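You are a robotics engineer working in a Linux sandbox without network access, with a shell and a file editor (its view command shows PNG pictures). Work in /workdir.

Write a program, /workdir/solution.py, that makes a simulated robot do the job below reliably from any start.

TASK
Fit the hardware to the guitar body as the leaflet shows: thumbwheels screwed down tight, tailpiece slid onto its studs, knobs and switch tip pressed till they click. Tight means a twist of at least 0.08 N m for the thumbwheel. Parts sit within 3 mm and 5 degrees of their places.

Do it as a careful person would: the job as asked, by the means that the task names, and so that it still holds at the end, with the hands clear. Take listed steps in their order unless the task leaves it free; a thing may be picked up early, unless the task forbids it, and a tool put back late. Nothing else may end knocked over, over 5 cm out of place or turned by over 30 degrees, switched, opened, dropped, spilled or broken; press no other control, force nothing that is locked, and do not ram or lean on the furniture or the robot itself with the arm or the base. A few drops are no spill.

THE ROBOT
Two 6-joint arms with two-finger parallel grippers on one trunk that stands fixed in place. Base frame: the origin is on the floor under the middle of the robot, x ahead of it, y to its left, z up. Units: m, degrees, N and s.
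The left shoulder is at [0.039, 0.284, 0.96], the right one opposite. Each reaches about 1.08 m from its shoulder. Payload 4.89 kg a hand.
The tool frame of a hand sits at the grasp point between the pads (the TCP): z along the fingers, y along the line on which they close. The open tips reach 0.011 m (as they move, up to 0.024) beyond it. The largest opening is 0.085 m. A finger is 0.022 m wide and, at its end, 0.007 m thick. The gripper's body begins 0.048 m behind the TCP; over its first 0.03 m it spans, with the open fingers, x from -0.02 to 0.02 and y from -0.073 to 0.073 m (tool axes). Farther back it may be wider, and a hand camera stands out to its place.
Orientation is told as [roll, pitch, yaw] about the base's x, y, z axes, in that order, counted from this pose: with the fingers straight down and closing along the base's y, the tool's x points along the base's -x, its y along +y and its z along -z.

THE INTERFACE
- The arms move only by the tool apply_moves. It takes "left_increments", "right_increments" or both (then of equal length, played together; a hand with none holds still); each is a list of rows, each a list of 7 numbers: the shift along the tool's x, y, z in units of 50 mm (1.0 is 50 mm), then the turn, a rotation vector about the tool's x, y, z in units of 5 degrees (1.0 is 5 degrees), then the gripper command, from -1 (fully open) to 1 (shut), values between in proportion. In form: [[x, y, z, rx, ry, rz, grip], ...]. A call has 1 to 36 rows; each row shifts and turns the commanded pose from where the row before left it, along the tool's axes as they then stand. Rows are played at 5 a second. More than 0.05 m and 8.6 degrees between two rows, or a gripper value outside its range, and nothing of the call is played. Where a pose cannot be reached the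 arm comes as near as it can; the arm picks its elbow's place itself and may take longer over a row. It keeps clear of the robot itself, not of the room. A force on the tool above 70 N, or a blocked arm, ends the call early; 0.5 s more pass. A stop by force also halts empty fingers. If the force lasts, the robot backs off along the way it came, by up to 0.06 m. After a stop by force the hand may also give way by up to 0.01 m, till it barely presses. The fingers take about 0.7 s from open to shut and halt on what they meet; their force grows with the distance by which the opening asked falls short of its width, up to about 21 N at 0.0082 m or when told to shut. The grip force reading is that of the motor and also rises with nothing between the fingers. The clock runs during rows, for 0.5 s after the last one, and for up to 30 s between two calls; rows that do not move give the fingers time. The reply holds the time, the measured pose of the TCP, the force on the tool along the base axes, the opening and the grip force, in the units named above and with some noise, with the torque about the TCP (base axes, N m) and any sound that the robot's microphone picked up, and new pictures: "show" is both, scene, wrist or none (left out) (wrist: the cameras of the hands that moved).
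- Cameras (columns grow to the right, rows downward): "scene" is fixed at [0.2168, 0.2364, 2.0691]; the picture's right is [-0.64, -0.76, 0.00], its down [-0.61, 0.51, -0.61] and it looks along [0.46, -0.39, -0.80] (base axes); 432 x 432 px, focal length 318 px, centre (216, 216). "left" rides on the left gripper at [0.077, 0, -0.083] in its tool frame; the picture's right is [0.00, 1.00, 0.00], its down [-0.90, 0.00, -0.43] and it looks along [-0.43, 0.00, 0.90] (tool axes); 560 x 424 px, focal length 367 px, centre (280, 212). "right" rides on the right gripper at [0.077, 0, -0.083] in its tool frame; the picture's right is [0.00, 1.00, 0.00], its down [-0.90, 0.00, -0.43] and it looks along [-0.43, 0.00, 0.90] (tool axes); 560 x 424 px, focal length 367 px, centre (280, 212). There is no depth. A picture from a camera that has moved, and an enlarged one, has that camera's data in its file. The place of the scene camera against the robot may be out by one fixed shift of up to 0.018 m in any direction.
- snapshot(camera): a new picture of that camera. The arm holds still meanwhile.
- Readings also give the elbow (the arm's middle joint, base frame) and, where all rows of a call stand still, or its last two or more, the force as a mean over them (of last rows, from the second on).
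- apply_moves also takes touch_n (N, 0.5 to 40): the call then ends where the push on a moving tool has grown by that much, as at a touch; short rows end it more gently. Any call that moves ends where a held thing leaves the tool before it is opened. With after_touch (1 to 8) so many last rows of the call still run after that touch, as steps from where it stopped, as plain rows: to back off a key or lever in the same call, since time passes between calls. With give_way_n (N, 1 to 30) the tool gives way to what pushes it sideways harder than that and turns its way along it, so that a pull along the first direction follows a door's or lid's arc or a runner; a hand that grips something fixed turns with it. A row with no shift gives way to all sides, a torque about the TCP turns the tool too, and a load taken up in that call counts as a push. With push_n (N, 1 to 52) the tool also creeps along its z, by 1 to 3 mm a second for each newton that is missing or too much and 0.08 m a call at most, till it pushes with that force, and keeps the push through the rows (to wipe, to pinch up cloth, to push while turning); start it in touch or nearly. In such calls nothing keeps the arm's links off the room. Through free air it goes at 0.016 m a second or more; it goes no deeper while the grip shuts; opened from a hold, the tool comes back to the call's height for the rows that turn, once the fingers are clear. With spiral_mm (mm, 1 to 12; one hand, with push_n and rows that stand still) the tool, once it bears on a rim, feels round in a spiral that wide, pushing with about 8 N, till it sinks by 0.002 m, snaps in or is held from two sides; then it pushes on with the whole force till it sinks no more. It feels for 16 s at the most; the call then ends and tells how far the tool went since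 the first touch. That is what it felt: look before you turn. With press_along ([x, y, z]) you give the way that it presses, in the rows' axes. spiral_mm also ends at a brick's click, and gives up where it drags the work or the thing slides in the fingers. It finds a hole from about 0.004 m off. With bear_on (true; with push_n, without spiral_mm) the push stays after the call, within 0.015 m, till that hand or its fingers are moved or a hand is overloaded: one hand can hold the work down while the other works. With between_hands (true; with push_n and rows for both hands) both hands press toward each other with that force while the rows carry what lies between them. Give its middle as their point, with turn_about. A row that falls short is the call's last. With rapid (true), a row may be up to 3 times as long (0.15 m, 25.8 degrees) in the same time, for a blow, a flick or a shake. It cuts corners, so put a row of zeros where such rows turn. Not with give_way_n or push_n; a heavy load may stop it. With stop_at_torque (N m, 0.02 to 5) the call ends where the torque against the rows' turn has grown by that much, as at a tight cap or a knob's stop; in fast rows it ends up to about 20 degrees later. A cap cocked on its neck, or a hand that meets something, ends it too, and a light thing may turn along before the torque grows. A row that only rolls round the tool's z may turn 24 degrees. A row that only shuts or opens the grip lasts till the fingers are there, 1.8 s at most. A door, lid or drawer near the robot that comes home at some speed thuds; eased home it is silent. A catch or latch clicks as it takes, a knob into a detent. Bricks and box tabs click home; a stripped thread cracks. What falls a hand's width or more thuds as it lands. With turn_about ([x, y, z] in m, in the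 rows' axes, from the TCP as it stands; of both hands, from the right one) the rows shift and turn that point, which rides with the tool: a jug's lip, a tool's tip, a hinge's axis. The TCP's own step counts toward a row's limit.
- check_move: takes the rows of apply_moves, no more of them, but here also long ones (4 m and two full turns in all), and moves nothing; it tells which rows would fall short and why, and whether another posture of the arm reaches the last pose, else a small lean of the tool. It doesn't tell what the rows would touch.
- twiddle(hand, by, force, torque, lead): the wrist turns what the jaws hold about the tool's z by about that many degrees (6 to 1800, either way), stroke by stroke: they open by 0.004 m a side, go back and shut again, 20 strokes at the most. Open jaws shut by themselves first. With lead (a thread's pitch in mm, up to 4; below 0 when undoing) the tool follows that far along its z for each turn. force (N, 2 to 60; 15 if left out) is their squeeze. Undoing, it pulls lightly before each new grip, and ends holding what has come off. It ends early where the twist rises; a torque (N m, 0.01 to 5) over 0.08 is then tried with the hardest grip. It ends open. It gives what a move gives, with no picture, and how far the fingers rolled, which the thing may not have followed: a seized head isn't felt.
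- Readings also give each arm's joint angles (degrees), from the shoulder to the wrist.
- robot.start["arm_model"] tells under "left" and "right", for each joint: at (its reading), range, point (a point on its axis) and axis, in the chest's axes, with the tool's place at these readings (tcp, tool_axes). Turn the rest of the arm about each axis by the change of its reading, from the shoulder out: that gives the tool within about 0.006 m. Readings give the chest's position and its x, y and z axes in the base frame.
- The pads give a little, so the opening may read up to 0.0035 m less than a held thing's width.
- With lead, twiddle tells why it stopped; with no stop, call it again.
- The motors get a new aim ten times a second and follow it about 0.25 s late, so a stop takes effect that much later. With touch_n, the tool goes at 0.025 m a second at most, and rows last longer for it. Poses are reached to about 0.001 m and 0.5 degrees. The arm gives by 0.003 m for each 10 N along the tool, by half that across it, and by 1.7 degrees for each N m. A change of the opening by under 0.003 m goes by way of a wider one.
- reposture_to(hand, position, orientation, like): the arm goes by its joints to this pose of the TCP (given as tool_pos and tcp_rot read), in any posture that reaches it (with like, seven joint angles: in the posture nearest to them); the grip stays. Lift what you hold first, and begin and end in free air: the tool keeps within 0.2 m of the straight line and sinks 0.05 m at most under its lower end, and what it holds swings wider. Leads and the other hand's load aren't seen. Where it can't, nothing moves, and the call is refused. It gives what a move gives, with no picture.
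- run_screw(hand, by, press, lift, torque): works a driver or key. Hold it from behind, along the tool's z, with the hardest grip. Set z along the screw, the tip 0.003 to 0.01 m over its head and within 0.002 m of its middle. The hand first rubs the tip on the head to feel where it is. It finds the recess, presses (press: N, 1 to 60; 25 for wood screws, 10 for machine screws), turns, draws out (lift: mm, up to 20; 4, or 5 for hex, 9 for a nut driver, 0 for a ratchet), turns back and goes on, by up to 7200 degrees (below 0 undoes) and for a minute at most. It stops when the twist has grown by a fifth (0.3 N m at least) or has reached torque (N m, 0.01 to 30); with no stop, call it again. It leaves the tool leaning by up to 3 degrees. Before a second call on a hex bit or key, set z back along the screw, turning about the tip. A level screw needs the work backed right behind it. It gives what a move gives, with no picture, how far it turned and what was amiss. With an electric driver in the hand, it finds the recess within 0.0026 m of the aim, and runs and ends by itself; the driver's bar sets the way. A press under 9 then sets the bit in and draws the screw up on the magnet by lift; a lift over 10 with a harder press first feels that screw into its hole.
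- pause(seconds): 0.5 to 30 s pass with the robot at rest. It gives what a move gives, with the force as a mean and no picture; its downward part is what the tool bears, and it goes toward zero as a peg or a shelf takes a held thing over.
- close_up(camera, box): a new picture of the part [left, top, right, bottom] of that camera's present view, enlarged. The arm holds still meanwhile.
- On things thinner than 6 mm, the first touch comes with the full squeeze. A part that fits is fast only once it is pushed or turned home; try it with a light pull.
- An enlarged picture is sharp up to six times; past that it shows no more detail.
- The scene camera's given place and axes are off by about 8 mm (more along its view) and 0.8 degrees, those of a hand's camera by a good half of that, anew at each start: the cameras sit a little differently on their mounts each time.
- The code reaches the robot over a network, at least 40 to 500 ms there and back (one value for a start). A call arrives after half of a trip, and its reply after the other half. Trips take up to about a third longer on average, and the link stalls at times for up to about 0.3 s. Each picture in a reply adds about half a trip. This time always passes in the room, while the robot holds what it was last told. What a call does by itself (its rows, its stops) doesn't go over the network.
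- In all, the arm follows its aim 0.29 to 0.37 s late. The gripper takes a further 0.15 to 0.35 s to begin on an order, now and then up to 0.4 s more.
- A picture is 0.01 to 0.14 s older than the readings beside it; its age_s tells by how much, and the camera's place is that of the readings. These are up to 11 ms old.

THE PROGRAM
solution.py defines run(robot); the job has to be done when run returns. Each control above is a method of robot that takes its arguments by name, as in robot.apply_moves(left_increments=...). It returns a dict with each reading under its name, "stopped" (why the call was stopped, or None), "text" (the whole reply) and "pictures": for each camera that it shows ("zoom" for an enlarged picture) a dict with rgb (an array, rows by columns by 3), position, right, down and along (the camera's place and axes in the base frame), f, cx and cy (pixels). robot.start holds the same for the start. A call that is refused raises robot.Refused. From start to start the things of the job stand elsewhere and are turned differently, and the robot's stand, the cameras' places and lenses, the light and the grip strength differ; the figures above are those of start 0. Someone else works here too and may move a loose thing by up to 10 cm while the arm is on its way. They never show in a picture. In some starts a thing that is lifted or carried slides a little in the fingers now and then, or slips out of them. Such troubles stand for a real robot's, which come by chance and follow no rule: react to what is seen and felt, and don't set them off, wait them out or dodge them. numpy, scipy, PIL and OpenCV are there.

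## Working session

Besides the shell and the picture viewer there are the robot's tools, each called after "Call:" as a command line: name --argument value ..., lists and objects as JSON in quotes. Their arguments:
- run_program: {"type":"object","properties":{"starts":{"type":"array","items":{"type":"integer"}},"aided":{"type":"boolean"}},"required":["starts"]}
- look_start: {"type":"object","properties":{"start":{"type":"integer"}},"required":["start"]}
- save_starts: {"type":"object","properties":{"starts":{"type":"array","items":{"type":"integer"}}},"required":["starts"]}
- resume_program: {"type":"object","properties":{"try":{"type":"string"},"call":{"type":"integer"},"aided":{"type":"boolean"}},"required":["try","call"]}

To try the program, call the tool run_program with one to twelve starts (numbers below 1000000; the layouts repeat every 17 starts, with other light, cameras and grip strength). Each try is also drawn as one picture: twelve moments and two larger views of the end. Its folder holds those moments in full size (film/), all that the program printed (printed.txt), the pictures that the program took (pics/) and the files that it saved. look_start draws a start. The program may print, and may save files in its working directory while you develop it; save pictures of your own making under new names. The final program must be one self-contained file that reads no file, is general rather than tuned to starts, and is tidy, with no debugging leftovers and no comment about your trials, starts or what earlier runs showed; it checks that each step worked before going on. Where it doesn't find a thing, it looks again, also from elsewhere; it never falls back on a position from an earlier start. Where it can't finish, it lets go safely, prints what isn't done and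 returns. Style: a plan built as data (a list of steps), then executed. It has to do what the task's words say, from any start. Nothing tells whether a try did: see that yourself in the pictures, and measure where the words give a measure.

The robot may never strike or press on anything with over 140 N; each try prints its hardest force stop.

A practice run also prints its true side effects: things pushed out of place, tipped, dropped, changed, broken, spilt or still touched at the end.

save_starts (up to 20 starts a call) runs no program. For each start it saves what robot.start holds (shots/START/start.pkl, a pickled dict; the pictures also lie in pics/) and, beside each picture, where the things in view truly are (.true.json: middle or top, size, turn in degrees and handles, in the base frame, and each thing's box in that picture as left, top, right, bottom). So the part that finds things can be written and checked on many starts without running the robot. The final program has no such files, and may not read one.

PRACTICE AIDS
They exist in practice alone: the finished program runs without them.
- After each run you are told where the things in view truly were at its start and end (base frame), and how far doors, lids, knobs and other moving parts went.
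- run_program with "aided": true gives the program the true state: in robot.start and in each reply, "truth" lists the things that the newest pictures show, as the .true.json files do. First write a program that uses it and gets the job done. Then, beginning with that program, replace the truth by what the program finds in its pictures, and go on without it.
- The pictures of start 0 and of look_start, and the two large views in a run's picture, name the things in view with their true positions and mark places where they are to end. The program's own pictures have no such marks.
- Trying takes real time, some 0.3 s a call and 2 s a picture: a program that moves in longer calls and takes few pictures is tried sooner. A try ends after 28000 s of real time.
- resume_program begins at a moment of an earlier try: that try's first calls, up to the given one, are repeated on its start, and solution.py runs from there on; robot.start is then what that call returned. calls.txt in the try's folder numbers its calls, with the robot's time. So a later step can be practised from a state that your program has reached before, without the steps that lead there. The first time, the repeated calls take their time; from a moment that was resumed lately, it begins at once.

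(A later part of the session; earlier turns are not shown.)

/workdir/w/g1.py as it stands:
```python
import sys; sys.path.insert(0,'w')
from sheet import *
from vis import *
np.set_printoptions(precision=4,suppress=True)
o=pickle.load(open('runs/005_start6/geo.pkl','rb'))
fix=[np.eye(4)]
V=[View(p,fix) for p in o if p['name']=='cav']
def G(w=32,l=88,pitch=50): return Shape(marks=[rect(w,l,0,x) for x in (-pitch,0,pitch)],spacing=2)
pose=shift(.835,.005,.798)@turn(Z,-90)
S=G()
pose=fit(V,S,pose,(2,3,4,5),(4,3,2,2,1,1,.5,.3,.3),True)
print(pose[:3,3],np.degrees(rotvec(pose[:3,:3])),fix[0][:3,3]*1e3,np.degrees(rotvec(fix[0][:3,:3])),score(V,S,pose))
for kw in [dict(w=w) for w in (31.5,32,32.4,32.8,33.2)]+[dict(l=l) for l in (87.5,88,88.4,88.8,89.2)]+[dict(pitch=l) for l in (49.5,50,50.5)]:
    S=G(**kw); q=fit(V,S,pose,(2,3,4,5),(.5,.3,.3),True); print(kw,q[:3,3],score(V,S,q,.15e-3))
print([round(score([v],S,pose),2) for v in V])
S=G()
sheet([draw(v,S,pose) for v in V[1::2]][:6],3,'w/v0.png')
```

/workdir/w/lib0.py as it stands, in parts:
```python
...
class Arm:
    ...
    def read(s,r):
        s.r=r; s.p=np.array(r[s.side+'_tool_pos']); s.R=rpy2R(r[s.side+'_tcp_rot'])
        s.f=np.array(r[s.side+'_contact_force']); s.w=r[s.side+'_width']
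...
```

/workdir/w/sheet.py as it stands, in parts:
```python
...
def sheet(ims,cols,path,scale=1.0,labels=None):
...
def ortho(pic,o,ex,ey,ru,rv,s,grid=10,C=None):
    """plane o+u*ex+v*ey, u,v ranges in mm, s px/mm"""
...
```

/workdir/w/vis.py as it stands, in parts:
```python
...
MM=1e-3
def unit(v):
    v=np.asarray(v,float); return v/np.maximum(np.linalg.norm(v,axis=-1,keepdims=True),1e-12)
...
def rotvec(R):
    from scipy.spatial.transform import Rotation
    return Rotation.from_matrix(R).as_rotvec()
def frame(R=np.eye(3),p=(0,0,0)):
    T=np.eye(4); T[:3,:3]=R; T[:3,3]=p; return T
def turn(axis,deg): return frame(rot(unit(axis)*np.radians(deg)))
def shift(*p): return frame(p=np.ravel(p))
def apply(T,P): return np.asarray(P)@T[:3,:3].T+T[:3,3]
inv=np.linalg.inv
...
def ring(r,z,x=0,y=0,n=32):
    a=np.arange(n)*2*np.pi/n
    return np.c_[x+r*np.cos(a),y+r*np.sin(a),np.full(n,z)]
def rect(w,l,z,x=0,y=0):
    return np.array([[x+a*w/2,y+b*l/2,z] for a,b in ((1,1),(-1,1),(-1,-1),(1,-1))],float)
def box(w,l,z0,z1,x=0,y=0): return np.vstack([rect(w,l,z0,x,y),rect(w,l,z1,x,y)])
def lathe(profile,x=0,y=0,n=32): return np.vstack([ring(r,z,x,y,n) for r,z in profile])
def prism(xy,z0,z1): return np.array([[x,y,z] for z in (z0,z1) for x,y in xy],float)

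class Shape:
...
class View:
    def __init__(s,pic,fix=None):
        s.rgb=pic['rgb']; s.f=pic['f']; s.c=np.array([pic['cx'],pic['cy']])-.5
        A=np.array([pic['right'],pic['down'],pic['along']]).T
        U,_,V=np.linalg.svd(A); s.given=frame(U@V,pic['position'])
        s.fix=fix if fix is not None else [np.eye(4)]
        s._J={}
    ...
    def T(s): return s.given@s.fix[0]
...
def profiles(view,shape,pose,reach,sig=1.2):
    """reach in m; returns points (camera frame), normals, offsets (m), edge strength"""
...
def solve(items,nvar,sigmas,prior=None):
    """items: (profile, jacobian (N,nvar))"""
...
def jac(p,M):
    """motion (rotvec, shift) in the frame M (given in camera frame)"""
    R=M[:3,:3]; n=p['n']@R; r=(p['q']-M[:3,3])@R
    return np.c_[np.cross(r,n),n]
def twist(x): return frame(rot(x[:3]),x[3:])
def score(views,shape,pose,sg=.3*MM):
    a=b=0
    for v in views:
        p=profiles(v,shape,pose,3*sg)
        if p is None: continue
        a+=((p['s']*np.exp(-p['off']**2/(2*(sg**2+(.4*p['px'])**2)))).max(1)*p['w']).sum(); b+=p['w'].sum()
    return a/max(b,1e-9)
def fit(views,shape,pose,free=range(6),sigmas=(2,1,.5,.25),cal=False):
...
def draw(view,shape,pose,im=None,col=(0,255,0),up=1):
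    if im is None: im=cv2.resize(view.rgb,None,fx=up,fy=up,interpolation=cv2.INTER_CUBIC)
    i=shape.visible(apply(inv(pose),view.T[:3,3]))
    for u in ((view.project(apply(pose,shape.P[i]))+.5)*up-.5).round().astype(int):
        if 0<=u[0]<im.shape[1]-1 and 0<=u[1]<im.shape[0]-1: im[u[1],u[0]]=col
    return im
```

```bash
cd /workdir; cat > w/g2.py <<'EOF'
exec(open('w/g1.py').read().split('for kw')[0])
for w in (32.6,33,33.4,34):
  for l in (89.5,90,90.5,91,92):
    S=G(w,l); q=fit(V,S,pose,(2,3,4,5),(1,1,.5,.3,.3),True); print(w,l,round(score(V,S,q,.1e-3),3),q[:3,3],fix[0][:3,3]*1e3,np.degrees(rotvec(fix[0][:3,:3])))
EOF
time python3 w/g2.py
```

```text
[0.8351 0.007  0.7968] [  0.       0.     -89.8186] [-0.0763  0.4694 -3.5801] [0.395  0.3173 0.2286] 0.4667243598471564
32.6 89.5 0.377 [0.8359 0.0069 0.7965] [-0.2276 -0.5847 -3.8553] [0.2354 0.3347 0.3125]
32.6 90 0.393 [0.8362 0.0069 0.7964] [-0.5341 -0.8573 -3.7241] [0.1859 0.4099 0.2795]
32.6 90.5 0.4 [0.8363 0.0069 0.7966] [-0.0914 -0.6503 -3.8464] [0.1967 0.3116 0.3194]
32.6 91 0.391 [0.8364 0.0069 0.7967] [ 0.1862 -0.5606 -4.0675] [0.2022 0.2441 0.3488]
32.6 92 0.391 [0.8363 0.0068 0.7964] [ 1.1038 -1.4738 -4.1101] [0.0689 0.0106 0.4086]
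33 89.5 0.356 [0.8358 0.0068 0.7963] [-0.6    -1.1886 -4.1996] [0.1537 0.4118 0.3316]
33 90 0.374 [0.8361 0.0068 0.7962] [-0.9633 -1.419  -4.0454] [0.1108 0.5007 0.3003]
33 90.5 0.39 [0.8362 0.0068 0.7962] [-1.0802 -1.526  -4.1586] [0.0834 0.5337 0.2375]
33 91 0.402 [0.8362 0.0068 0.7962] [-0.639  -1.5659 -4.336 ] [0.0712 0.4287 0.2583]
33 92 0.386 [0.8363 0.0067 0.7962] [ 1.1319 -1.8649 -4.3858] [0.0206 0.0044 0.441 ]
33.4 89.5 0.314 [0.8356 0.0068 0.7961] [-0.6471 -1.4249 -4.8023] [0.1289 0.4298 0.3327]
33.4 90 0.324 [0.8361 0.0068 0.796 ] [-1.1271 -1.6466 -4.4648] [0.0887 0.5438 0.349 ]
33.4 90.5 0.343 [0.8362 0.0069 0.7961] [-1.1357 -1.69   -4.5739] [0.0692 0.5562 0.2813]
33.4 91 0.37 [0.8361 0.0068 0.796 ] [-0.6133 -1.898  -4.7846] [0.0427 0.4303 0.2696]
33.4 92 0.369 [0.8361 0.0067 0.7959] [ 1.2136 -2.2065 -5.0322] [-0.0051 -0.0065  0.4471]
34 89.5 0.297 [0.8352 0.007  0.7965] [-0.7919 -0.8157 -6.5057] [0.1854 0.524  0.3403]
34 90 0.297 [0.8356 0.007  0.7964] [-0.3604 -0.8567 -6.1378] [0.1814 0.4179 0.4383]
34 90.5 0.301 [0.8361 0.007  0.7963] [-0.5461 -1.213  -5.7282] [0.1179 0.4588 0.3932]
34 91 0.323 [0.8362 0.007  0.7963] [-0.3634 -1.2351 -5.8881] [0.1103 0.4152 0.4191]
34 92 0.314 [0.8364 0.007  0.7966] [ 0.3139 -0.731  -6.5212] [0.167  0.2702 0.4866]
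real	0m2.724s
user	0m2.781s
sys	0m0.132s
```

```bash
cd /workdir; cat > w/g2.py <<'EOF'
exec(open('w/g1.py').read().split('for kw')[0])
np.set_printoptions(precision=2,suppress=True,linewidth=200)
S=G(33,90.5); pose=fit(V,S,pose,(2,3,4,5),(1,1,.5,.3,.3),True)
eid=np.r_[0,np.cumsum((S.T[1:]*S.T[:-1]).sum(1)<.9)]
print([tuple((S.P[eid==e].mean(0)[:2]*1e3).round()) for e in range(12)].__repr__().replace('np.float64',''))
for v in V:
    p=profiles(v,S,pose,1.5e-3); J=jac(p,inv(v.T)@pose)
    k=(p['s']*np.exp(-p['off']**2/(2*1e-3**2))).argmax(1); off=p['off'][np.arange(len(k)),k]
    ax=np.where(abs(S.T[p['i'],0])>.5,4,3); r=off/J[np.arange(len(k)),ax]*1e3
    print(np.array([np.median(r[eid[p['i']]==e]) if (eid[p['i']]==e).any() else 0 for e in range(12)]))
EOF
time python3 w/g2.py
```

```text
[0.8351 0.007  0.7968] [  0.       0.     -89.8186] [-0.0763  0.4694 -3.5801] [0.395  0.3173 0.2286] 0.4667243598471564
[((-50.0), (45.0)), ((-66.0), (0.0)), ((-50.0), (-45.0)), ((-34.0), (-0.0)), ((0.0), (45.0)), ((-16.0), (0.0)), ((-0.0), (-45.0)), ((16.0), (-0.0)), ((50.0), (45.0)), ((34.0), (0.0)), ((50.0), (-45.0)), ((66.0), (-0.0))]
[-0.27  0.25 -0.77 -0.09 -0.12  0.   -0.08  0.48 -0.17 -0.35 -1.19 -0.47]
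[ 0.24  0.08 -0.83 -0.3   0.68  0.1  -0.34  0.13  0.21 -0.03 -0.29 -0.16]
[-0.24 -0.69 -0.06  0.46  1.11 -0.69 -0.17  0.61 -0.02  0.26 -0.06 -0.59]
[ 0.13 -0.42 -0.3  -0.32  0.79  0.12  0.07  0.07  0.24  0.09 -0.17 -0.12]
[-0.32 -1.96 -0.64  0.65  1.43 -0.15 -0.83  0.11 -0.92  5.12  0.22 -0.96]
[ 0.02 -0.98 -0.63  0.13  0.83 -0.03 -0.69  0.62 -0.22  4.34 -0.1  -0.06]
[-1.15  0.55 -0.77 -0.08  2.49  0.18 -0.82  0.62 -0.51  0.22 -0.68 -0.17]
[ 0.14  0.13 -0.56 -0.34  1.72  0.25 -0.53  0.3   0.33  0.39 -0.34  0.12]
[-0.22  0.67  0.09  0.15  2.2  -1.13 -0.41  0.03  0.2   2.3  -0.32  0.39]
[ 0.5   0.03  0.1  -0.47  1.67 -0.63 -0.28 -0.16  0.78  1.44 -0.19  0.17]
[-0.04  0.35  0.27 -0.11  1.32 -0.63  0.13  0.09  0.08 -0.5   0.1  -0.25]
[ 0.32 -0.06  0.13 -0.37  0.94 -0.39 -0.43 -0.1   0.38  0.05 -0.35 -0.1 ]
[ 1.33  0.69  0.91  0.13  1.48 -0.32 -0.8  -0.38  1.35  0.18  0.63 -0.26]
[ 1.17  0.38  0.46 -0.    1.25  0.11 -0.45 -0.1   1.2   0.48  0.33  0.12]
real	0m0.954s
user	0m1.025s
sys	0m0.124s
```

```bash
cd /workdir; cat > w/g3.py <<'EOF'
exec(open('w/g1.py').read().split('for kw')[0].replace('print(pose','0 and print(pose'))
S=G(33,90.5); pose=fit(V,S,pose,(2,3,4,5),(1,1,.5,.3,.3),True)
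def side(p,c,ru=(-12,12),rv=(-28,6),s=12,fix=fix):
    v=View(p,fix); d=unit((c-v.T[:3,3])*[1,1,0])
    return ortho(p,c,np.cross(d,Z),-Z,ru,rv,s,4,(v.T[:3,:3],v.T[:3,3]))
P=[p for p in o if p['name']=='posts' and p['zoom']]; Q=[p for p in o if p['name']=='pots' and p['zoom']]
g=np.array([.835,.007,.796])
ims=[side(P[k],g+c) for c in ([-.037,.11,0],[-.041,.162,0]) for k in (2,3)]+[side(Q[k],g+c) for c in ([-.104,.128,0],[-.098,.196,0]) for k in (2,3)]
sheet(ims,4,'w/v0.png')
EOF
time python3 w/g3.py
```

```text
real	0m1.035s
user	0m1.137s
sys	0m0.105s
```

View /workdir/w/v0.png

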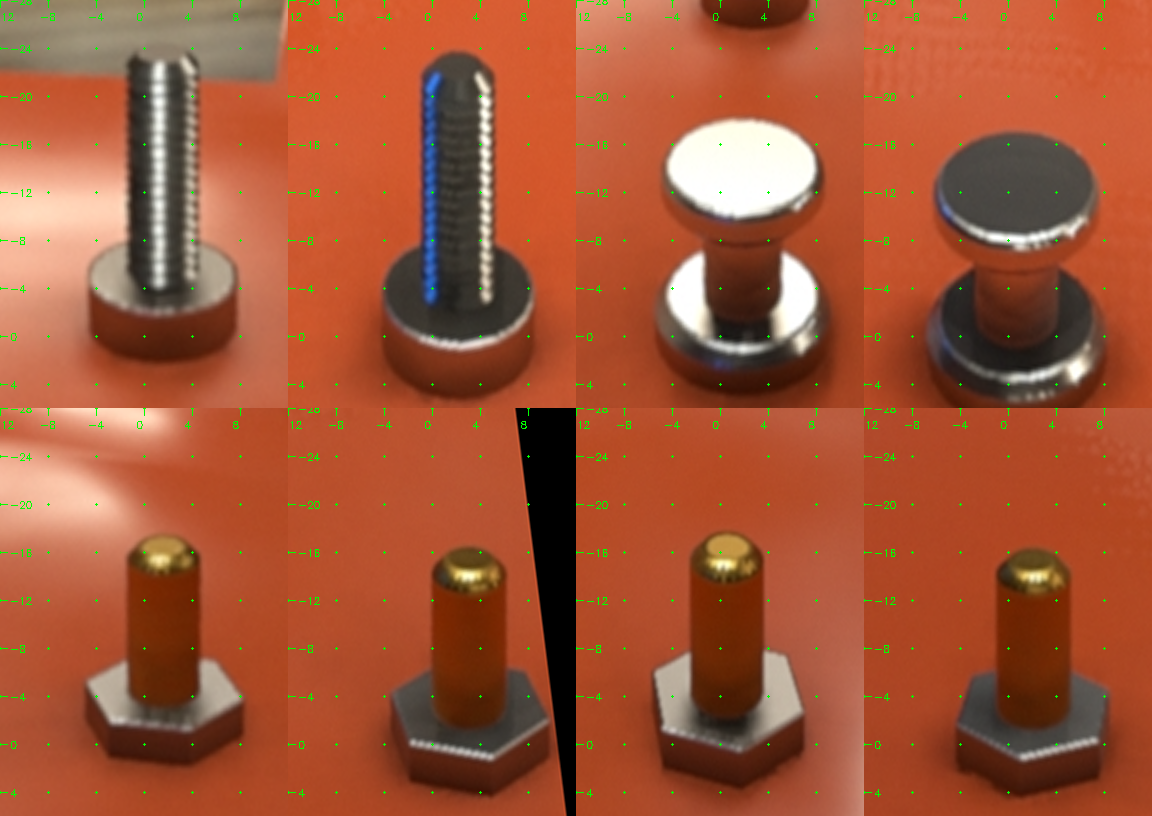

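```bash
cd /workdir; cat > w/dim.py <<'EOF'
import sys; sys.path.insert(0,'w')
from sheet import *
from vis import *
np.set_printoptions(precision=3,suppress=True,linewidth=200)
def tune(make,par,views,pose,free,keys=None,steps=(.4,.2,.1),cal=False,sg=.15e-3,rounds=2):
    par=dict(par)
    for st in steps:
      for _ in range(rounds):
        pose=fit(views,make(**par),pose,free,(max(st,.3),.25),cal)
        best=score(views,make(**par),pose,max(sg,st*.6e-3))
        for k in keys or par:
            for sgn in (1,-1):
                moved=False
                while True:
                    q=dict(par); q[k]=round(q[k]+sgn*st,3); s=score(views,make(**q),pose,max(sg,st*.6e-3))
                    if s<=best+1e-4: break
                    best,par,moved=s,q,True
                if moved: break
      print(round(best,3),par,flush=True)
    return par,pose
EOF
cat > w/g4.py <<'EOF'
from dim import *
o=pickle.load(open('runs/005_start6/geo.pkl','rb'))
fix=[twist(np.r_[np.radians([.1,.4,.3]),-.0005,-.001,-.004])]
V=[View(p,fix) for p in o if p['name'] in('posts','pots') and p['zoom']]
def post(x,y,r=2.9,h=22.3,cr=6,ch=4): return [lathe([(cr,0),(cr,ch)],x,y,24),lathe([(r,ch),(r,h-1),(r-1,h)],x,y,24)]
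def stud(x,y,br=7.2,bh=3.5,nr=3.4,hr=6.7,h0=10.5,h1=13.5): return [lathe([(br,0),(br,bh-1),(br-1,bh)],x,y,24),lathe([(nr,bh),(nr,h0)],x,y,24),lathe([(hr,h0),(hr,h1-.5),(hr-.5,h1)],x,y,24)]
def pot(x,y,nr=6.6,nh=3,r=3,h=15.5): return [lathe([(nr,0),(nr,nh)],x,y,6),lathe([(r,nh),(r,h-1.3),(r-1.3,h)],x,y,24)]
g=shift(.835,.007,.796)@turn(Z,-90)
F=[(post,-110,-37),(post,-110,37),(stud,-162,-41),(stud,-162,41),(pot,-128,-104),(pot,-196,-98)]
xy=[]
for f,x,y in F:
    S=Shape(f(0,0),spacing=1); q=fit(V,S,g@shift(x*MM,y*MM,0),(3,4,5),(3,2,1,.5,.3)); d=(inv(g)@q)[:3,3]*1e3; print(f.__name__,d,score(V,S,q)); xy.append(d[:2])
for it in range(3):
    S=Shape(sum([f(*p) for (f,_,_),p in zip(F,xy)],[]),spacing=1)
    g=fit(V,S,g,(3,4,5),(1,.5,.3,.2),True); print(g[:3,3],fix[0][:3,3]*1e3,np.degrees(rotvec(fix[0][:3,:3])),score(V,S,g))
    for k,(f,_,_) in enumerate(F):
        S1=Shape(f(0,0),spacing=1); q=fit(V,S1,g@shift(*xy[k]*MM,0),(3,4,5),(.5,.3,.2)); d=(inv(g)@q)[:3,3]*1e3; xy[k]=d[:2]
        if it==2: print(f.__name__,d,score(V,S1,q))
sheet([draw(v,S,g) for v in V][:6],3,'w/v0.png')
import inspect
for k in (0,2,4):
    f=F[k][0]; par={n:p.default for n,p in list(inspect.signature(f).parameters.items())[2:]}
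    tune(lambda **kw:Shape(f(*xy[k],**kw)+f(*xy[k+1],**kw),spacing=1),par,V,g,(3,4),steps=(.2,.1),rounds=1)
EOF
time python3 w/g4.py
```

```text
post [-108.737  -37.965    0.857] 0.3559308262686759
post [-108.685   40.079    0.77 ] 0.44672881493883804
stud [-161.544  -42.159    1.406] 0.2817611780472145
stud [-161.575   44.517    0.974] 0.42797011749667907
pot [-125.324 -104.825    0.817] 0.3183468911760244
pot [-194.009  -97.506    0.677] 0.2976411210129202
[0.835 0.007 0.796] [-0.309 -1.784 -3.021] [0.084 0.399 0.327] 0.374589687562351
[0.835 0.007 0.796] [-0.15  -1.703 -2.887] [0.112 0.359 0.336] 0.37804693134071754
[0.835 0.007 0.796] [-0.075 -1.676 -2.747] [0.119 0.338 0.355] 0.37924817860339316
post [-108.803  -37.997   -0.159] 0.4197962954846654
post [-108.655   39.955   -0.076] 0.4653662105678357
stud [-161.408  -42.225   -0.06 ] 0.31427989747117036
stud [-161.346   44.374    0.171] 0.4556257070333514
pot [-125.483 -104.815    0.086] 0.32668523566898017
pot [-193.951  -97.374   -0.162] 0.322438952409136
0.364 {'r': 2.9, 'h': 22.5, 'cr': 6.2, 'ch': 3.6}
0.385 {'r': 2.8, 'h': 22.6, 'cr': 6.3, 'ch': 3.7}
0.255 {'br': 7.2, 'bh': 3.5, 'nr': 3.6, 'hr': 6.7, 'h0': 10.9, 'h1': 13.7}
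0.257 {'br': 7.2, 'bh': 3.6, 'nr': 3.7, 'hr': 6.7, 'h0': 10.9, 'h1': 13.6}
0.261 {'nr': 6.6, 'nh': 3.2, 'r': 3, 'h': 15.3}
0.265 {'nr': 6.6, 'nh': 3.3, 'r': 2.9, 'h': 15.4}
real	0m7.650s
user	0m7.715s
sys	0m0.128s
```

View /workdir/w/v0.png

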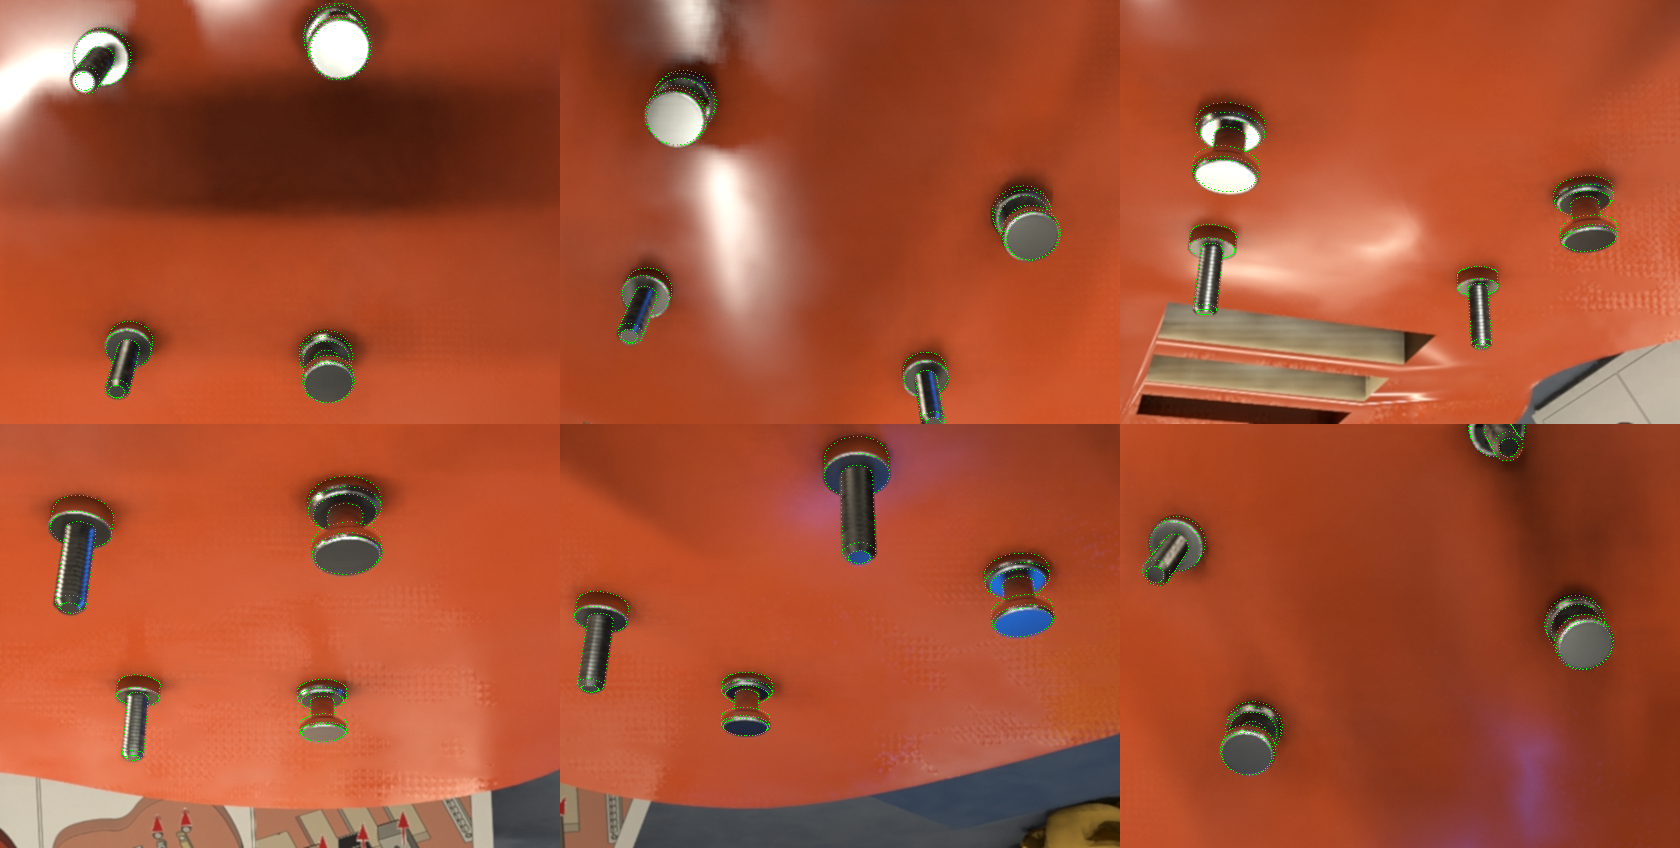

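```bash
cd /workdir; cat > w/g5.py <<'EOF'
from dim import *
from scipy.optimize import least_squares
o=pickle.load(open('runs/005_start6/geo.pkl','rb'))
a=np.arctan2(.43,.9029); NOM=frame(np.array([[0,1,0],[-np.cos(a),0,-np.sin(a)],[-np.sin(a),0,np.cos(a)]]).T,[.077,0,-.083])
for side in ('left','right'):
    P=[p for p in o if p['side']==side and not p['zoom']]
    def res(x):
        r=[]
        for p in P:
            C=frame(p['R'],p['p'])@NOM@twist(x[:6]); G=View(p).given
            r+=[(C[:3,3]+x[6:9]-G[:3,3])*1e3,np.degrees(rotvec(rot(x[9:])@C[:3,:3]@G[:3,:3].T))]
        return np.concatenate(r)
    s=least_squares(res,np.zeros(12)); x=s.x
    print(side,'tool',np.degrees(x[:3]),x[3:6]*1e3,'base',x[6:9]*1e3,np.degrees(x[9:]),s.fun.reshape(-1,6).std(0))
EOF
python3 w/g5.py
```

```text
left tool [-0.012 -0.002 -0.003] [0.052 0.069 0.214] base [ 0.958 -0.149  0.4  ] [-0.017 -0.017 -0.034] [0.141 0.153 0.166 0.024 0.024 0.03 ]
right tool [-0.018 -0.001  0.006] [0.028 0.132 0.005] base [-0.019 -0.612 -0.95 ] [-0.012 -0.011 -0.035] [0.145 0.133 0.13  0.027 0.03  0.027]
```

```bash
cd /workdir; python3 - <<'EOF'
s=open('w/vis.py').read()
s=s.replace("s.given=frame(U@V,pic['position'])","""s.given=frame(U@V,pic['position'])
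        if 'p' in pic: s.given[:3,3]=pic['p']+pic['R']@[.077,0,-.083]""")
open('w/vis.py','w').write(s)
EOF
cat > w/g6.py <<'EOF'
from dim import *
o=pickle.load(open('runs/005_start6/geo.pkl','rb'))
fix=[np.eye(4)]
VV=lambda n,f=fix:[View(p,f) for p in o if p['name']==n and p['zoom']]
def bridge(w=15,l=92,h=10.5,hy=39,hr=4): return Shape([box(w,l,0,h)],[ring(hr,h,0,y,20) for y in(-hy,hy)],1)
V=VV('bridge'); q=shift(.84,-.178,.754)@turn(Z,-89)
q=fit(V,bridge(),q,(2,3,4,5),(4,3,2,2,1,1,.5,.3),True); print(q[:3,3],fix[0][:3,3]*1e3,np.degrees(rotvec(fix[0][:3,:3])))
par,q=tune(bridge,dict(w=15,l=92,h=10.5,hy=39,hr=4),V,q,(2,3,4,5),cal=True); print(q[:3,3],fix[0][:3,3]*1e3,np.degrees(rotvec(fix[0][:3,:3])))
def orth(v,q,o,ex,ey,ru,rv,s,g=4):
    return ortho(dict(rgb=v.rgb,f=v.f,cx=v.c[0]+.5,cy=v.c[1]+.5),apply(q,np.array(o)*MM),q[:3,:3]@ex,q[:3,:3]@ey,ru,rv,s,g,(v.T[:3,:3],v.T[:3,3]))
ims=[orth(V[5],q,[0,0,par['h']],Y,X,(-56,56),(-14,14),7),orth(V[4],q,[0,0,0],Y,-Z,(-56,56),(-22,6),7)]
def tail(w=18,l=104,h=15,cl=66,eh=6): return Shape([box(w,cl,0,h),box(w,l,0,eh)],[],1)
V=VV('tail'); t=shift(.759,-.328,.754)@turn(Z,178)
t=fit(V,tail(),t,(2,3,4),(3,2,2,1,1,.5,.3)); print(t[:3,3])
ims+=[orth(V[0],t,[0,0,6],Y,X,(-56,56),(-14,14),7),orth(V[3],t,[9,0,0],Y,-Z,(-56,56),(-22,6),7)]
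ims+=[orth(V[k],t,[0,0,6],Y,X,(-56,56),(-14,14),7) for k in (1,5,6,7)]
sheet(ims,2,'w/v0.png')
pickle.dump((fix,q,t),open('w/g6.pkl','wb'))
EOF
time python3 w/g6.py
```

```text
[ 0.84  -0.178  0.752] [ 2.988  3.594 -1.665] [ 0.509 -0.25  -0.171]
0.591 {'w': 15, 'l': 92.8, 'h': 10.5, 'hy': 37.8, 'hr': 4}
0.519 {'w': 15, 'l': 92.8, 'h': 10.5, 'hy': 37.8, 'hr': 3.8}
0.519 {'w': 15, 'l': 92.8, 'h': 10.5, 'hy': 37.8, 'hr': 3.8}
[ 0.84  -0.178  0.753] [ 5.097  4.1   -3.341] [ 0.535 -0.959  0.91 ]
[ 0.758 -0.327  0.754]
real	0m2.041s
user	0m2.128s
sys	0m0.120s
```

View /workdir/w/v0.png

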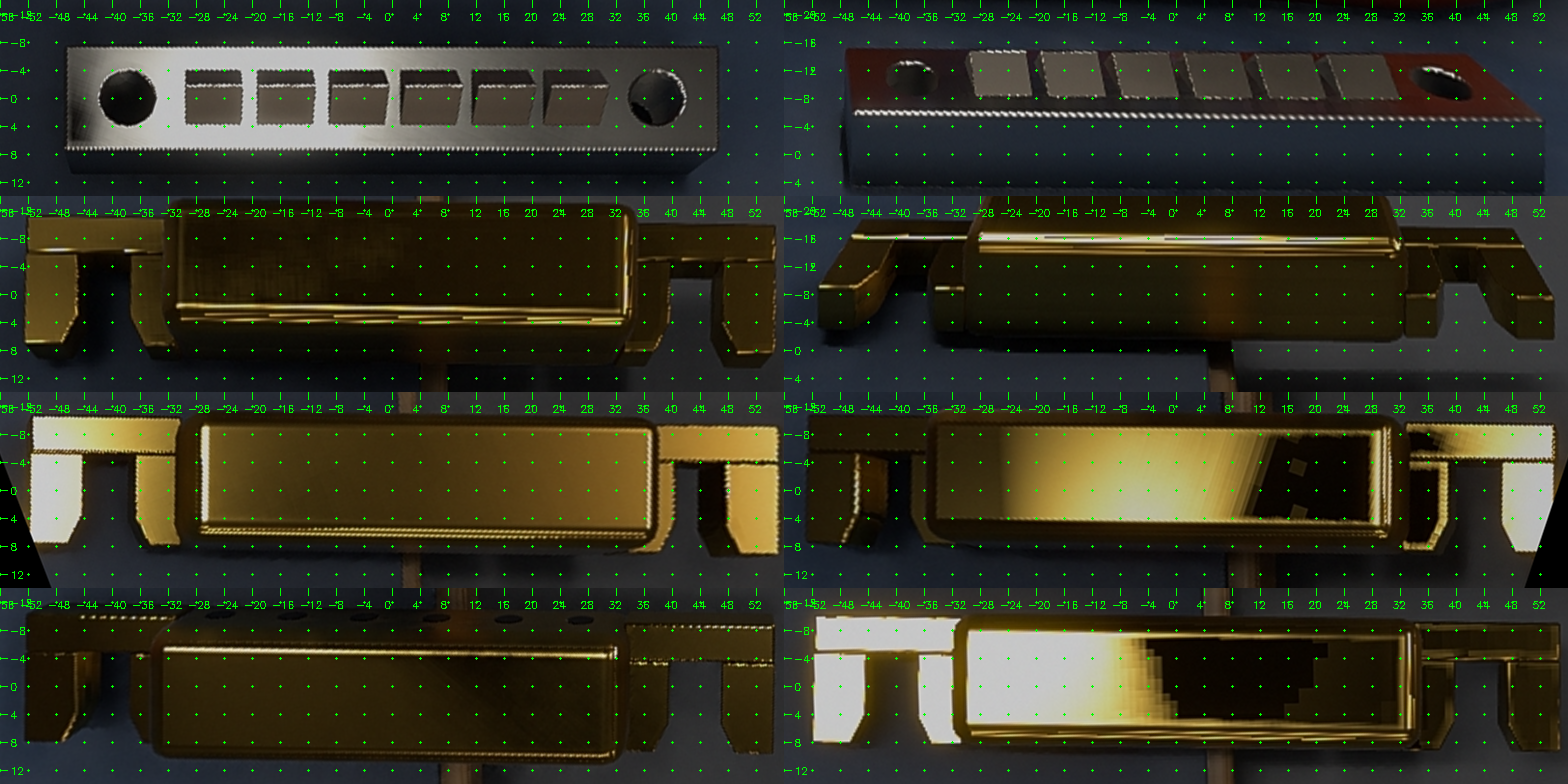

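```bash
cd /workdir; cat >> w/dim.py <<'EOF'
import copy
def scaled(S,k):
    S=copy.copy(S); S.P=S.P*k; S.planes=[E*[1,1,1,k] for E in S.planes]; S.corners=S.corners*k; return S
def joint(views,bodies,sigmas,cal=True):
    """bodies: dicts shape,pose,free (index 6 = scale),k"""
    for sg in sigmas:
        n=sum(len(b['free']) for b in bodies); items=[]; o=0
        for b in bodies:
            S=scaled(b['shape'],b.setdefault('k',1.))
            for v in b.get('views',views):
                p=profiles(v,S,b['pose'],3*sg*MM)
                if p is None: continue
                M=inv(v.T)@b['pose']; j=np.c_[jac(p,M),(p['n']*(p['q']-M[:3,3])).sum(1)]
                J=np.zeros((len(j),n+6)); J[:,o:o+len(b['free'])]=j[:,list(b['free'])]
                if cal: J[:,n:]=-jac(p,np.eye(4))
                items.append((p,J))
            o+=len(b['free'])
        x,A=solve(items,n+6,[sg*MM]*6+[sg*MM*.7]*6,(np.eye(n+6)*1e2,np.zeros(n+6))); o=0
        for b in bodies:
            d=np.zeros(7); d[list(b['free'])]=x[o:o+len(b['free'])]; o+=len(b['free'])
            b['pose']=b['pose']@twist(d[:6]); b['k']*=1+d[6]
        views[0].fix[0]=views[0].fix[0]@twist(x[n:])
    f=views[0].fix[0]; print('fix',f[:3,3]*1e3,np.degrees(rotvec(f[:3,:3])))
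def post(x,y,r=2.9,h=22.3,cr=6,ch=4): return [lathe([(cr,0),(cr,ch)],x,y,24),lathe([(r,ch),(r,h-1),(r-1,h)],x,y,24)]
def stud(x,y,br=7.2,bh=3.5,nr=3.4,hr=6.7,h0=10.5,h1=13.5): return [lathe([(br,0),(br,bh-1),(br-1,bh)],x,y,24),lathe([(nr,bh),(nr,h0)],x,y,24),lathe([(hr,h0),(hr,h1-.5),(hr-.5,h1)],x,y,24)]
def pot(x,y,nr=6.6,nh=3,r=3,h=15.5): return [lathe([(nr,0),(nr,nh)],x,y,6),lathe([(r,nh),(r,h-1.3),(r-1.3,h)],x,y,24)]
def orth(v,q,o,ex,ey,ru,rv,s,g=4):
    return ortho(dict(rgb=v.rgb,f=v.f,cx=v.c[0]+.5,cy=v.c[1]+.5),apply(q,np.array(o)*MM),q[:3,:3]@ex,q[:3,:3]@ey,ru,rv,s,g,(v.T[:3,:3],v.T[:3,3]))
EOF
cat > w/g7.py <<'EOF'
from dim import *
o=pickle.load(open('runs/005_start6/geo.pkl','rb'))
fix=[twist(np.r_[np.radians([.1,.35,.3]),-.0001,-.0017,-.003])]
V=[View(p,fix) for p in o if p['name'] in('posts','pots','cav')]
g=shift(.835,.007,.7955)@turn(Z,-90)
F=[(post,-108.7,-39),(post,-108.7,39),(stud,-161.4,-43.3),(stud,-161.4,43.3),(pot,-125.4,-105.8),(pot,-194,-98.4)]
B=[dict(name=f.__name__,shape=Shape(f(0,0),spacing=1),pose=g@shift(x*MM,y*MM,0),free=(3,4,5,6)) for f,x,y in F]
B+=[dict(name='cav',shape=Shape(marks=[rect(33,90.5,0)]),pose=g@shift(x*MM,0,0),free=(2,3,4,5,6)) for x in (-50,0,50)]
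B+=[dict(name='disc',shape=Shape(marks=[ring(17,0)]),pose=g@shift(.070,.098,.001),free=(3,4,5,6))]
for it in range(4):
    joint(V,B,(2,2,1.5,1,1,1,1,.5,.5) if it==0 else (1,.7,.5,.5,.3,.3))
for b in B: print(b['name'],(inv(g)@b['pose'])[:3,3]*1e3,round(b['k'],3),np.degrees(rotvec((inv(g)@b['pose'])[:3,:3]))[2].round(2),round(score(V,scaled(b['shape'],b['k']),b['pose']),2))
pickle.dump((fix,B),open('w/g7.pkl','wb'))
EOF
time python3 w/g7.py
```

```text
fix [-0.202 -1.478  7.341] [0.138 0.384 0.419]
fix [-0.276 -1.408  7.268] [0.147 0.402 0.433]
fix [-0.274 -1.409  7.27 ] [0.147 0.402 0.433]
fix [-0.274 -1.409  7.269] [0.147 0.402 0.433]
post [-110.917  -36.935    0.003] 0.971 0.0 0.36
post [-110.899   37.007    0.045] 0.955 0.0 0.32
stud [-160.969  -40.93     0.229] 0.953 0.0 0.34
stud [-160.876   41.231    0.125] 0.946 0.0 0.3
pot [-128.027 -104.993    0.802] 0.917 0.0 0.2
pot [-192.981  -98.013    0.776] 0.916 0.0 0.2
cav [-48.702   0.035   0.104] 0.957 -0.09 0.55
cav [-0.861  0.319  0.274] 0.967 0.03 0.54
cav [46.92   0.234 -0.245] 0.954 -0.03 0.51
disc [67.161 90.277  1.107] 0.983 0.0 0.61
real	0m12.930s
user	0m12.759s
sys	0m0.344s
```

```bash
cd /workdir; cat > w/g8.py <<'EOF'
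from dim import *
import inspect
o=pickle.load(open('runs/005_start6/geo.pkl','rb'))
fix,B=pickle.load(open('w/g7.pkl','rb'))
V=[View(p,fix) for p in o if p['name'] in('posts','pots') and p['zoom']]
g=shift(.835,.0079,.7957)@turn(Z,-90)
xy=[(-110,-37),(-110,37),(-160,-41),(-160,41),(-127,-105),(-192,-98)]
for k,f in ((0,post),(2,stud),(4,pot)):
    par={n:round(p.default*.96,1) for n,p in list(inspect.signature(f).parameters.items())[2:]}
    _,q=tune(lambda **kw:Shape(f(*xy[k],**kw)+f(*xy[k+1],**kw),spacing=1),par,V,g,(3,4),steps=(.2,.1),rounds=1); print((inv(g)@q)[:3,3]*1e3)
V=[View(p,fix) for p in o if p['name']=='cav' and p['zoom']]
for x in (-48,0,48):
    _,q=tune(lambda w,l:Shape(marks=[rect(w,l,0,x)]),dict(w=31.6,l=87),V,g,(3,4,5),steps=(.2,.1),rounds=2); print((inv(g)@q)[:3,3]*1e3)
    _,q=tune(lambda w,l,z:Shape(marks=[rect(w,l,z,x)]),dict(w=31.6,l=87,z=-18),V,g,(3,4),steps=(1,.4,.2),rounds=1); print((inv(g)@q)[:3,3]*1e3)
V=[View(p,fix) for p in o if p['name']=='cav' and not p['zoom']]
ims=[orth(V[k],g,[0,0,z],X,-Y,(-100,170),(-115,65),2.8,10) for k,z in ((0,0),(5,0),(0,-18),(5,-18))]
sheet(ims,2,'w/v0.png')
EOF
time python3 w/g8.py
```

```text
0.4 {'r': 2.6, 'h': 21.8, 'cr': 6.0, 'ch': 3.8}
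0.412 {'r': 2.7, 'h': 21.6, 'cr': 5.9, 'ch': 3.6}
[-0.06   0.027  0.   ]
0.346 {'br': 6.9, 'bh': 2.8, 'nr': 3.1, 'hr': 6.4, 'h0': 10.9, 'h1': 13.2}
0.361 {'br': 7.0, 'bh': 2.8, 'nr': 3.0, 'hr': 6.3, 'h0': 10.8, 'h1': 13.4}
[-0.049  0.115  0.   ]
0.209 {'nr': 6.1, 'nh': 3.1, 'r': 2.9, 'h': 14.7}
0.212 {'nr': 6.0, 'nh': 3.2, 'r': 2.9, 'h': 14.6}
[-0.05 -0.04  0.  ]
0.626 {'w': 31.2, 'l': 86.8}
0.626 {'w': 31.2, 'l': 86.8}
[ 0.053  0.139 -0.191]
0.301 {'w': 31.6, 'l': 87, 'z': -16}
0.21 {'w': 30.8, 'l': 87, 'z': -15.2}
0.212 {'w': 30.6, 'l': 87, 'z': -15.0}
[-0.809  1.178  0.   ]
0.591 {'w': 31.6, 'l': 87.4}
0.601 {'w': 31.7, 'l': 87.3}
[ 0.002  0.267 -0.037]
0.326 {'w': 31.6, 'l': 86, 'z': -16}
0.202 {'w': 31.6, 'l': 86.4, 'z': -16}
0.165 {'w': 31.6, 'l': 86.4, 'z': -16}
[0.08  1.567 0.   ]
0.545 {'w': 31.2, 'l': 86.6}
0.549 {'w': 31.2, 'l': 86.7}
[-0.099  0.215 -0.345]
0.389 {'w': 31.6, 'l': 87, 'z': -14}
0.395 {'w': 31.2, 'l': 87.4, 'z': -13.6}
0.432 {'w': 31.0, 'l': 87.6, 'z': -13.6}
[0.049 0.046 0.   ]
real	0m7.733s
user	0m7.734s
sys	0m0.196s
```

View /workdir/w/v0.png

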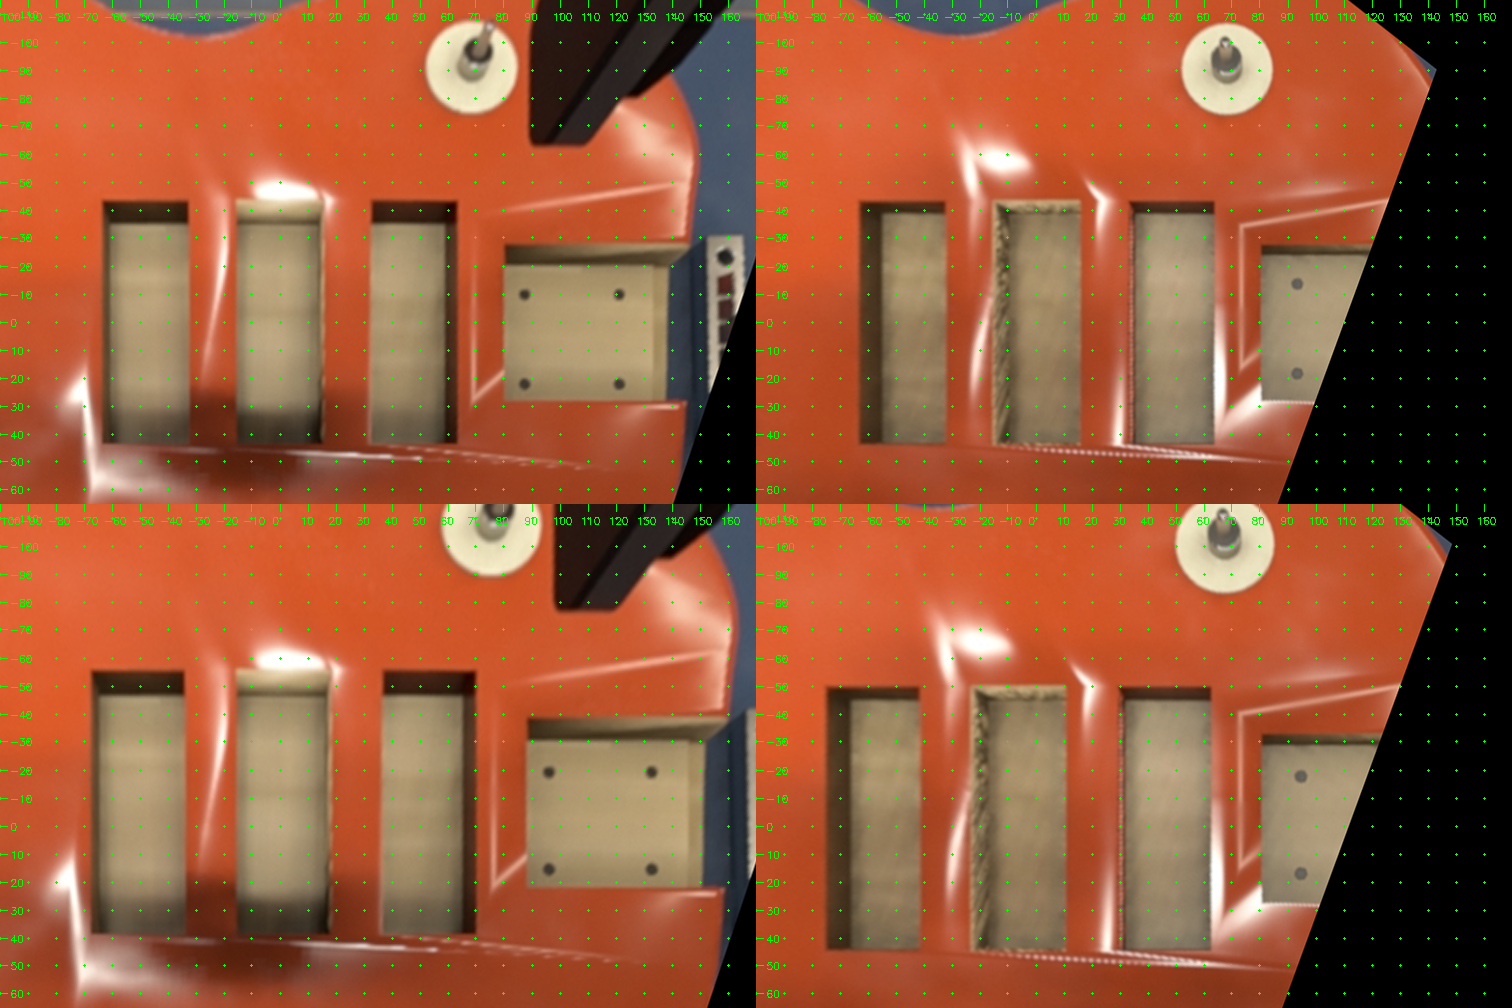

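```bash
cd /workdir; cat > w/g9.py <<'EOF'
from dim import *
import inspect
o=pickle.load(open('runs/005_start6/geo.pkl','rb'))
fix,q,t=pickle.load(open('w/g6.pkl','rb'))
VV=lambda *n,f=fix:[View(p,f) for p in o if p['name'] in n and p['zoom']]
def bridge(w=14.8,l=91.6,h=10,hy=37,hr=3.8,sw=3.8,sh=3.6,sl=8,sp=10):
    return Shape([box(w,l,0,h)]+[np.array([[x,y*sp+e*sl/2,z] for e in(-1,1) for x,z in((-sw,h),(sw,h),(0,h+sh))]) for y in np.arange(6)-2.5],[ring(hr,h,0,y,20) for y in(-hy,hy)],1)
def tail(w=18,l=104,h=15,cl=65,eh=7,ch=1.5,back=-4,sl=3.8,mouth=6.5,mx=4,e0=0):
    s=[np.vstack([box(w,cl,0,h-ch),rect(w-2*ch,cl-2*ch,h)])]
    for k in(-1,1):
        s+=[prism([(-w/2,k*cl/2),(-w/2,k*l/2),(back,k*l/2),(back,k*cl/2)],e0,eh),
            prism([(back,k*l/2),(w/2,k*l/2),(w/2,k*(41+mouth)),(mx,k*(41+sl)),(back,k*(41+sl))],e0,eh),
            prism([(back,k*cl/2),(w/2,k*cl/2),(w/2,k*(41-mouth)),(mx,k*(41-sl)),(back,k*(41-sl))],e0,eh)]
    return Shape(s,[],1)
def wheel(r=10.2,h=7,hr=3.2): return Shape([lathe([(r,0),(r,h)])],[ring(hr,h)],1)
def knob(r=10.2,h=19,cr=8,ch=2): return Shape([lathe([(r,0),(r,h-ch),(cr,h)])],[],1)
def tip(r=6,h=18,cr=4,ch=2): return Shape([lathe([(r,0),(r,h-ch),(cr,h)])],[],1)
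def switch(R=16.5,H=1,cr=5.5,ch=7,r=2,h=21): return Shape([lathe([(R,0),(R,H)],n=48),lathe([(cr,H),(cr,ch)]),lathe([(r,ch),(r,h-1),(r-1,h)],n=20)],[],1)
B=[dict(f=bridge,pose=q,free=(2,3,4,5),views=VV('bridge')),dict(f=tail,pose=t,free=(2,3,4,5),views=VV('tail')),
 dict(f=wheel,pose=shift(.655,-.205,.762),free=(3,4,5),views=VV('wheel')),dict(f=knob,pose=shift(.645,-.161,.754),free=(3,4,5),views=VV('knob')),
 dict(f=tip,pose=shift(.819,-.323,.754),free=(3,4,5),views=VV('tip','tail')),dict(f=switch,pose=shift(.925,-.060,.796),free=(3,4,5),views=VV('switch'))]
for b in B: b['par']={n:p.default for n,p in inspect.signature(b['f']).parameters.items()}; b['shape']=b['f']()
for it in range(2):
    joint(VV('bridge'),B,(2,2,1.5,1,1,1,.5,.5,.3) if it==0 else (.5,.3,.3))
    for b in B:
        print(b['f'].__name__,b['pose'][:3,3]*1e3)
        b['par'],b['pose']=tune(b['f'],b['par'],b['views'],b['pose'],[k for k in b['free'] if k!=5],steps=(.4,.2) if it==0 else (.1,),rounds=1); b['shape']=b['f'](**b['par'])
ims=[draw(b['views'][k],b['shape'],b['pose']) for b in B for k in (1,3)]
sheet(ims,4,'w/v0.png',.85)
EOF
time python3 w/g9.py
```

```text
fix [ 3.729  3.084 -0.494] [ 0.161 -0.52   0.159]
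bridge [ 839.989 -178.018  754.099]
0.565 {'w': 14.8, 'l': 91.2, 'h': 10, 'hy': 37, 'hr': 3.8, 'sw': 3.8, 'sh': 3.6, 'sl': 7.6, 'sp': 10}
0.485 {'w': 14.6, 'l': 91.0, 'h': 10, 'hy': 37.2, 'hr': 3.8, 'sw': 3.8, 'sh': 3.6, 'sl': 7.8, 'sp': 10}
tail [ 758.72  -328.056  754.579]
0.385 {'w': 16.0, 'l': 104, 'h': 15.4, 'cl': 65, 'eh': 7, 'ch': 1.5, 'back': -4, 'sl': 3.8, 'mouth': 5.3, 'mx': 4.8, 'e0': 1.6}
0.334 {'w': 16.0, 'l': 104.2, 'h': 15.2, 'cl': 64.8, 'eh': 7, 'ch': 1.5, 'back': -4, 'sl': 3.8, 'mouth': 5.3, 'mx': 4.8, 'e0': 1.6}
wheel [ 654.854 -204.983  761.935]
0.585 {'r': 10.6, 'h': 7, 'hr': 3.2}
0.643 {'r': 10.6, 'h': 7, 'hr': 3.4}
knob [ 644.661 -160.815  754.376]
0.587 {'r': 10.2, 'h': 19.4, 'cr': 8.4, 'ch': 2}
0.494 {'r': 10.2, 'h': 19.2, 'cr': 8.6, 'ch': 1.8}
tip [ 819.149 -323.178  754.283]
0.613 {'r': 6, 'h': 18, 'cr': 4, 'ch': 2}
0.507 {'r': 6, 'h': 18.2, 'cr': 4, 'ch': 2}
switch [925.462 -60.001 795.566]
0.693 {'R': 16.1, 'H': 1, 'cr': 5.5, 'ch': 7.4, 'r': 2, 'h': 17.4}
0.597 {'R': 16.1, 'H': 1.2, 'cr': 5.5, 'ch': 7.2, 'r': 2, 'h': 17.4}
fix [ 3.914  3.009 -0.186] [ 0.152 -0.595  0.193]
bridge [ 840.036 -178.039  754.021]
0.485 {'w': 14.7, 'l': 91.0, 'h': 10.1, 'hy': 37.1, 'hr': 3.8, 'sw': 3.8, 'sh': 3.5, 'sl': 7.8, 'sp': 10}
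tail [ 758.931 -328.073  754.57 ]
0.351 {'w': 16.1, 'l': 104.0, 'h': 15.2, 'cl': 64.7, 'eh': 7, 'ch': 1.6, 'back': -3.9, 'sl': 3.6, 'mouth': 5.3, 'mx': 5.0, 'e0': 1.7}
wheel [ 655.08  -205.054  761.888]
0.651 {'r': 10.6, 'h': 7, 'hr': 3.4}
knob [ 644.735 -160.963  753.944]
0.56 {'r': 10.3, 'h': 19.3, 'cr': 8.5, 'ch': 1.7}
tip [ 819.102 -323.233  754.089]
0.529 {'r': 5.9, 'h': 18.3, 'cr': 4, 'ch': 2}
switch [925.277 -60.125 795.614]
0.625 {'R': 16.1, 'H': 1.2, 'cr': 5.5, 'ch': 7.1, 'r': 2, 'h': 17.4}
real	0m11.868s
user	0m11.806s
sys	0m0.252s
```

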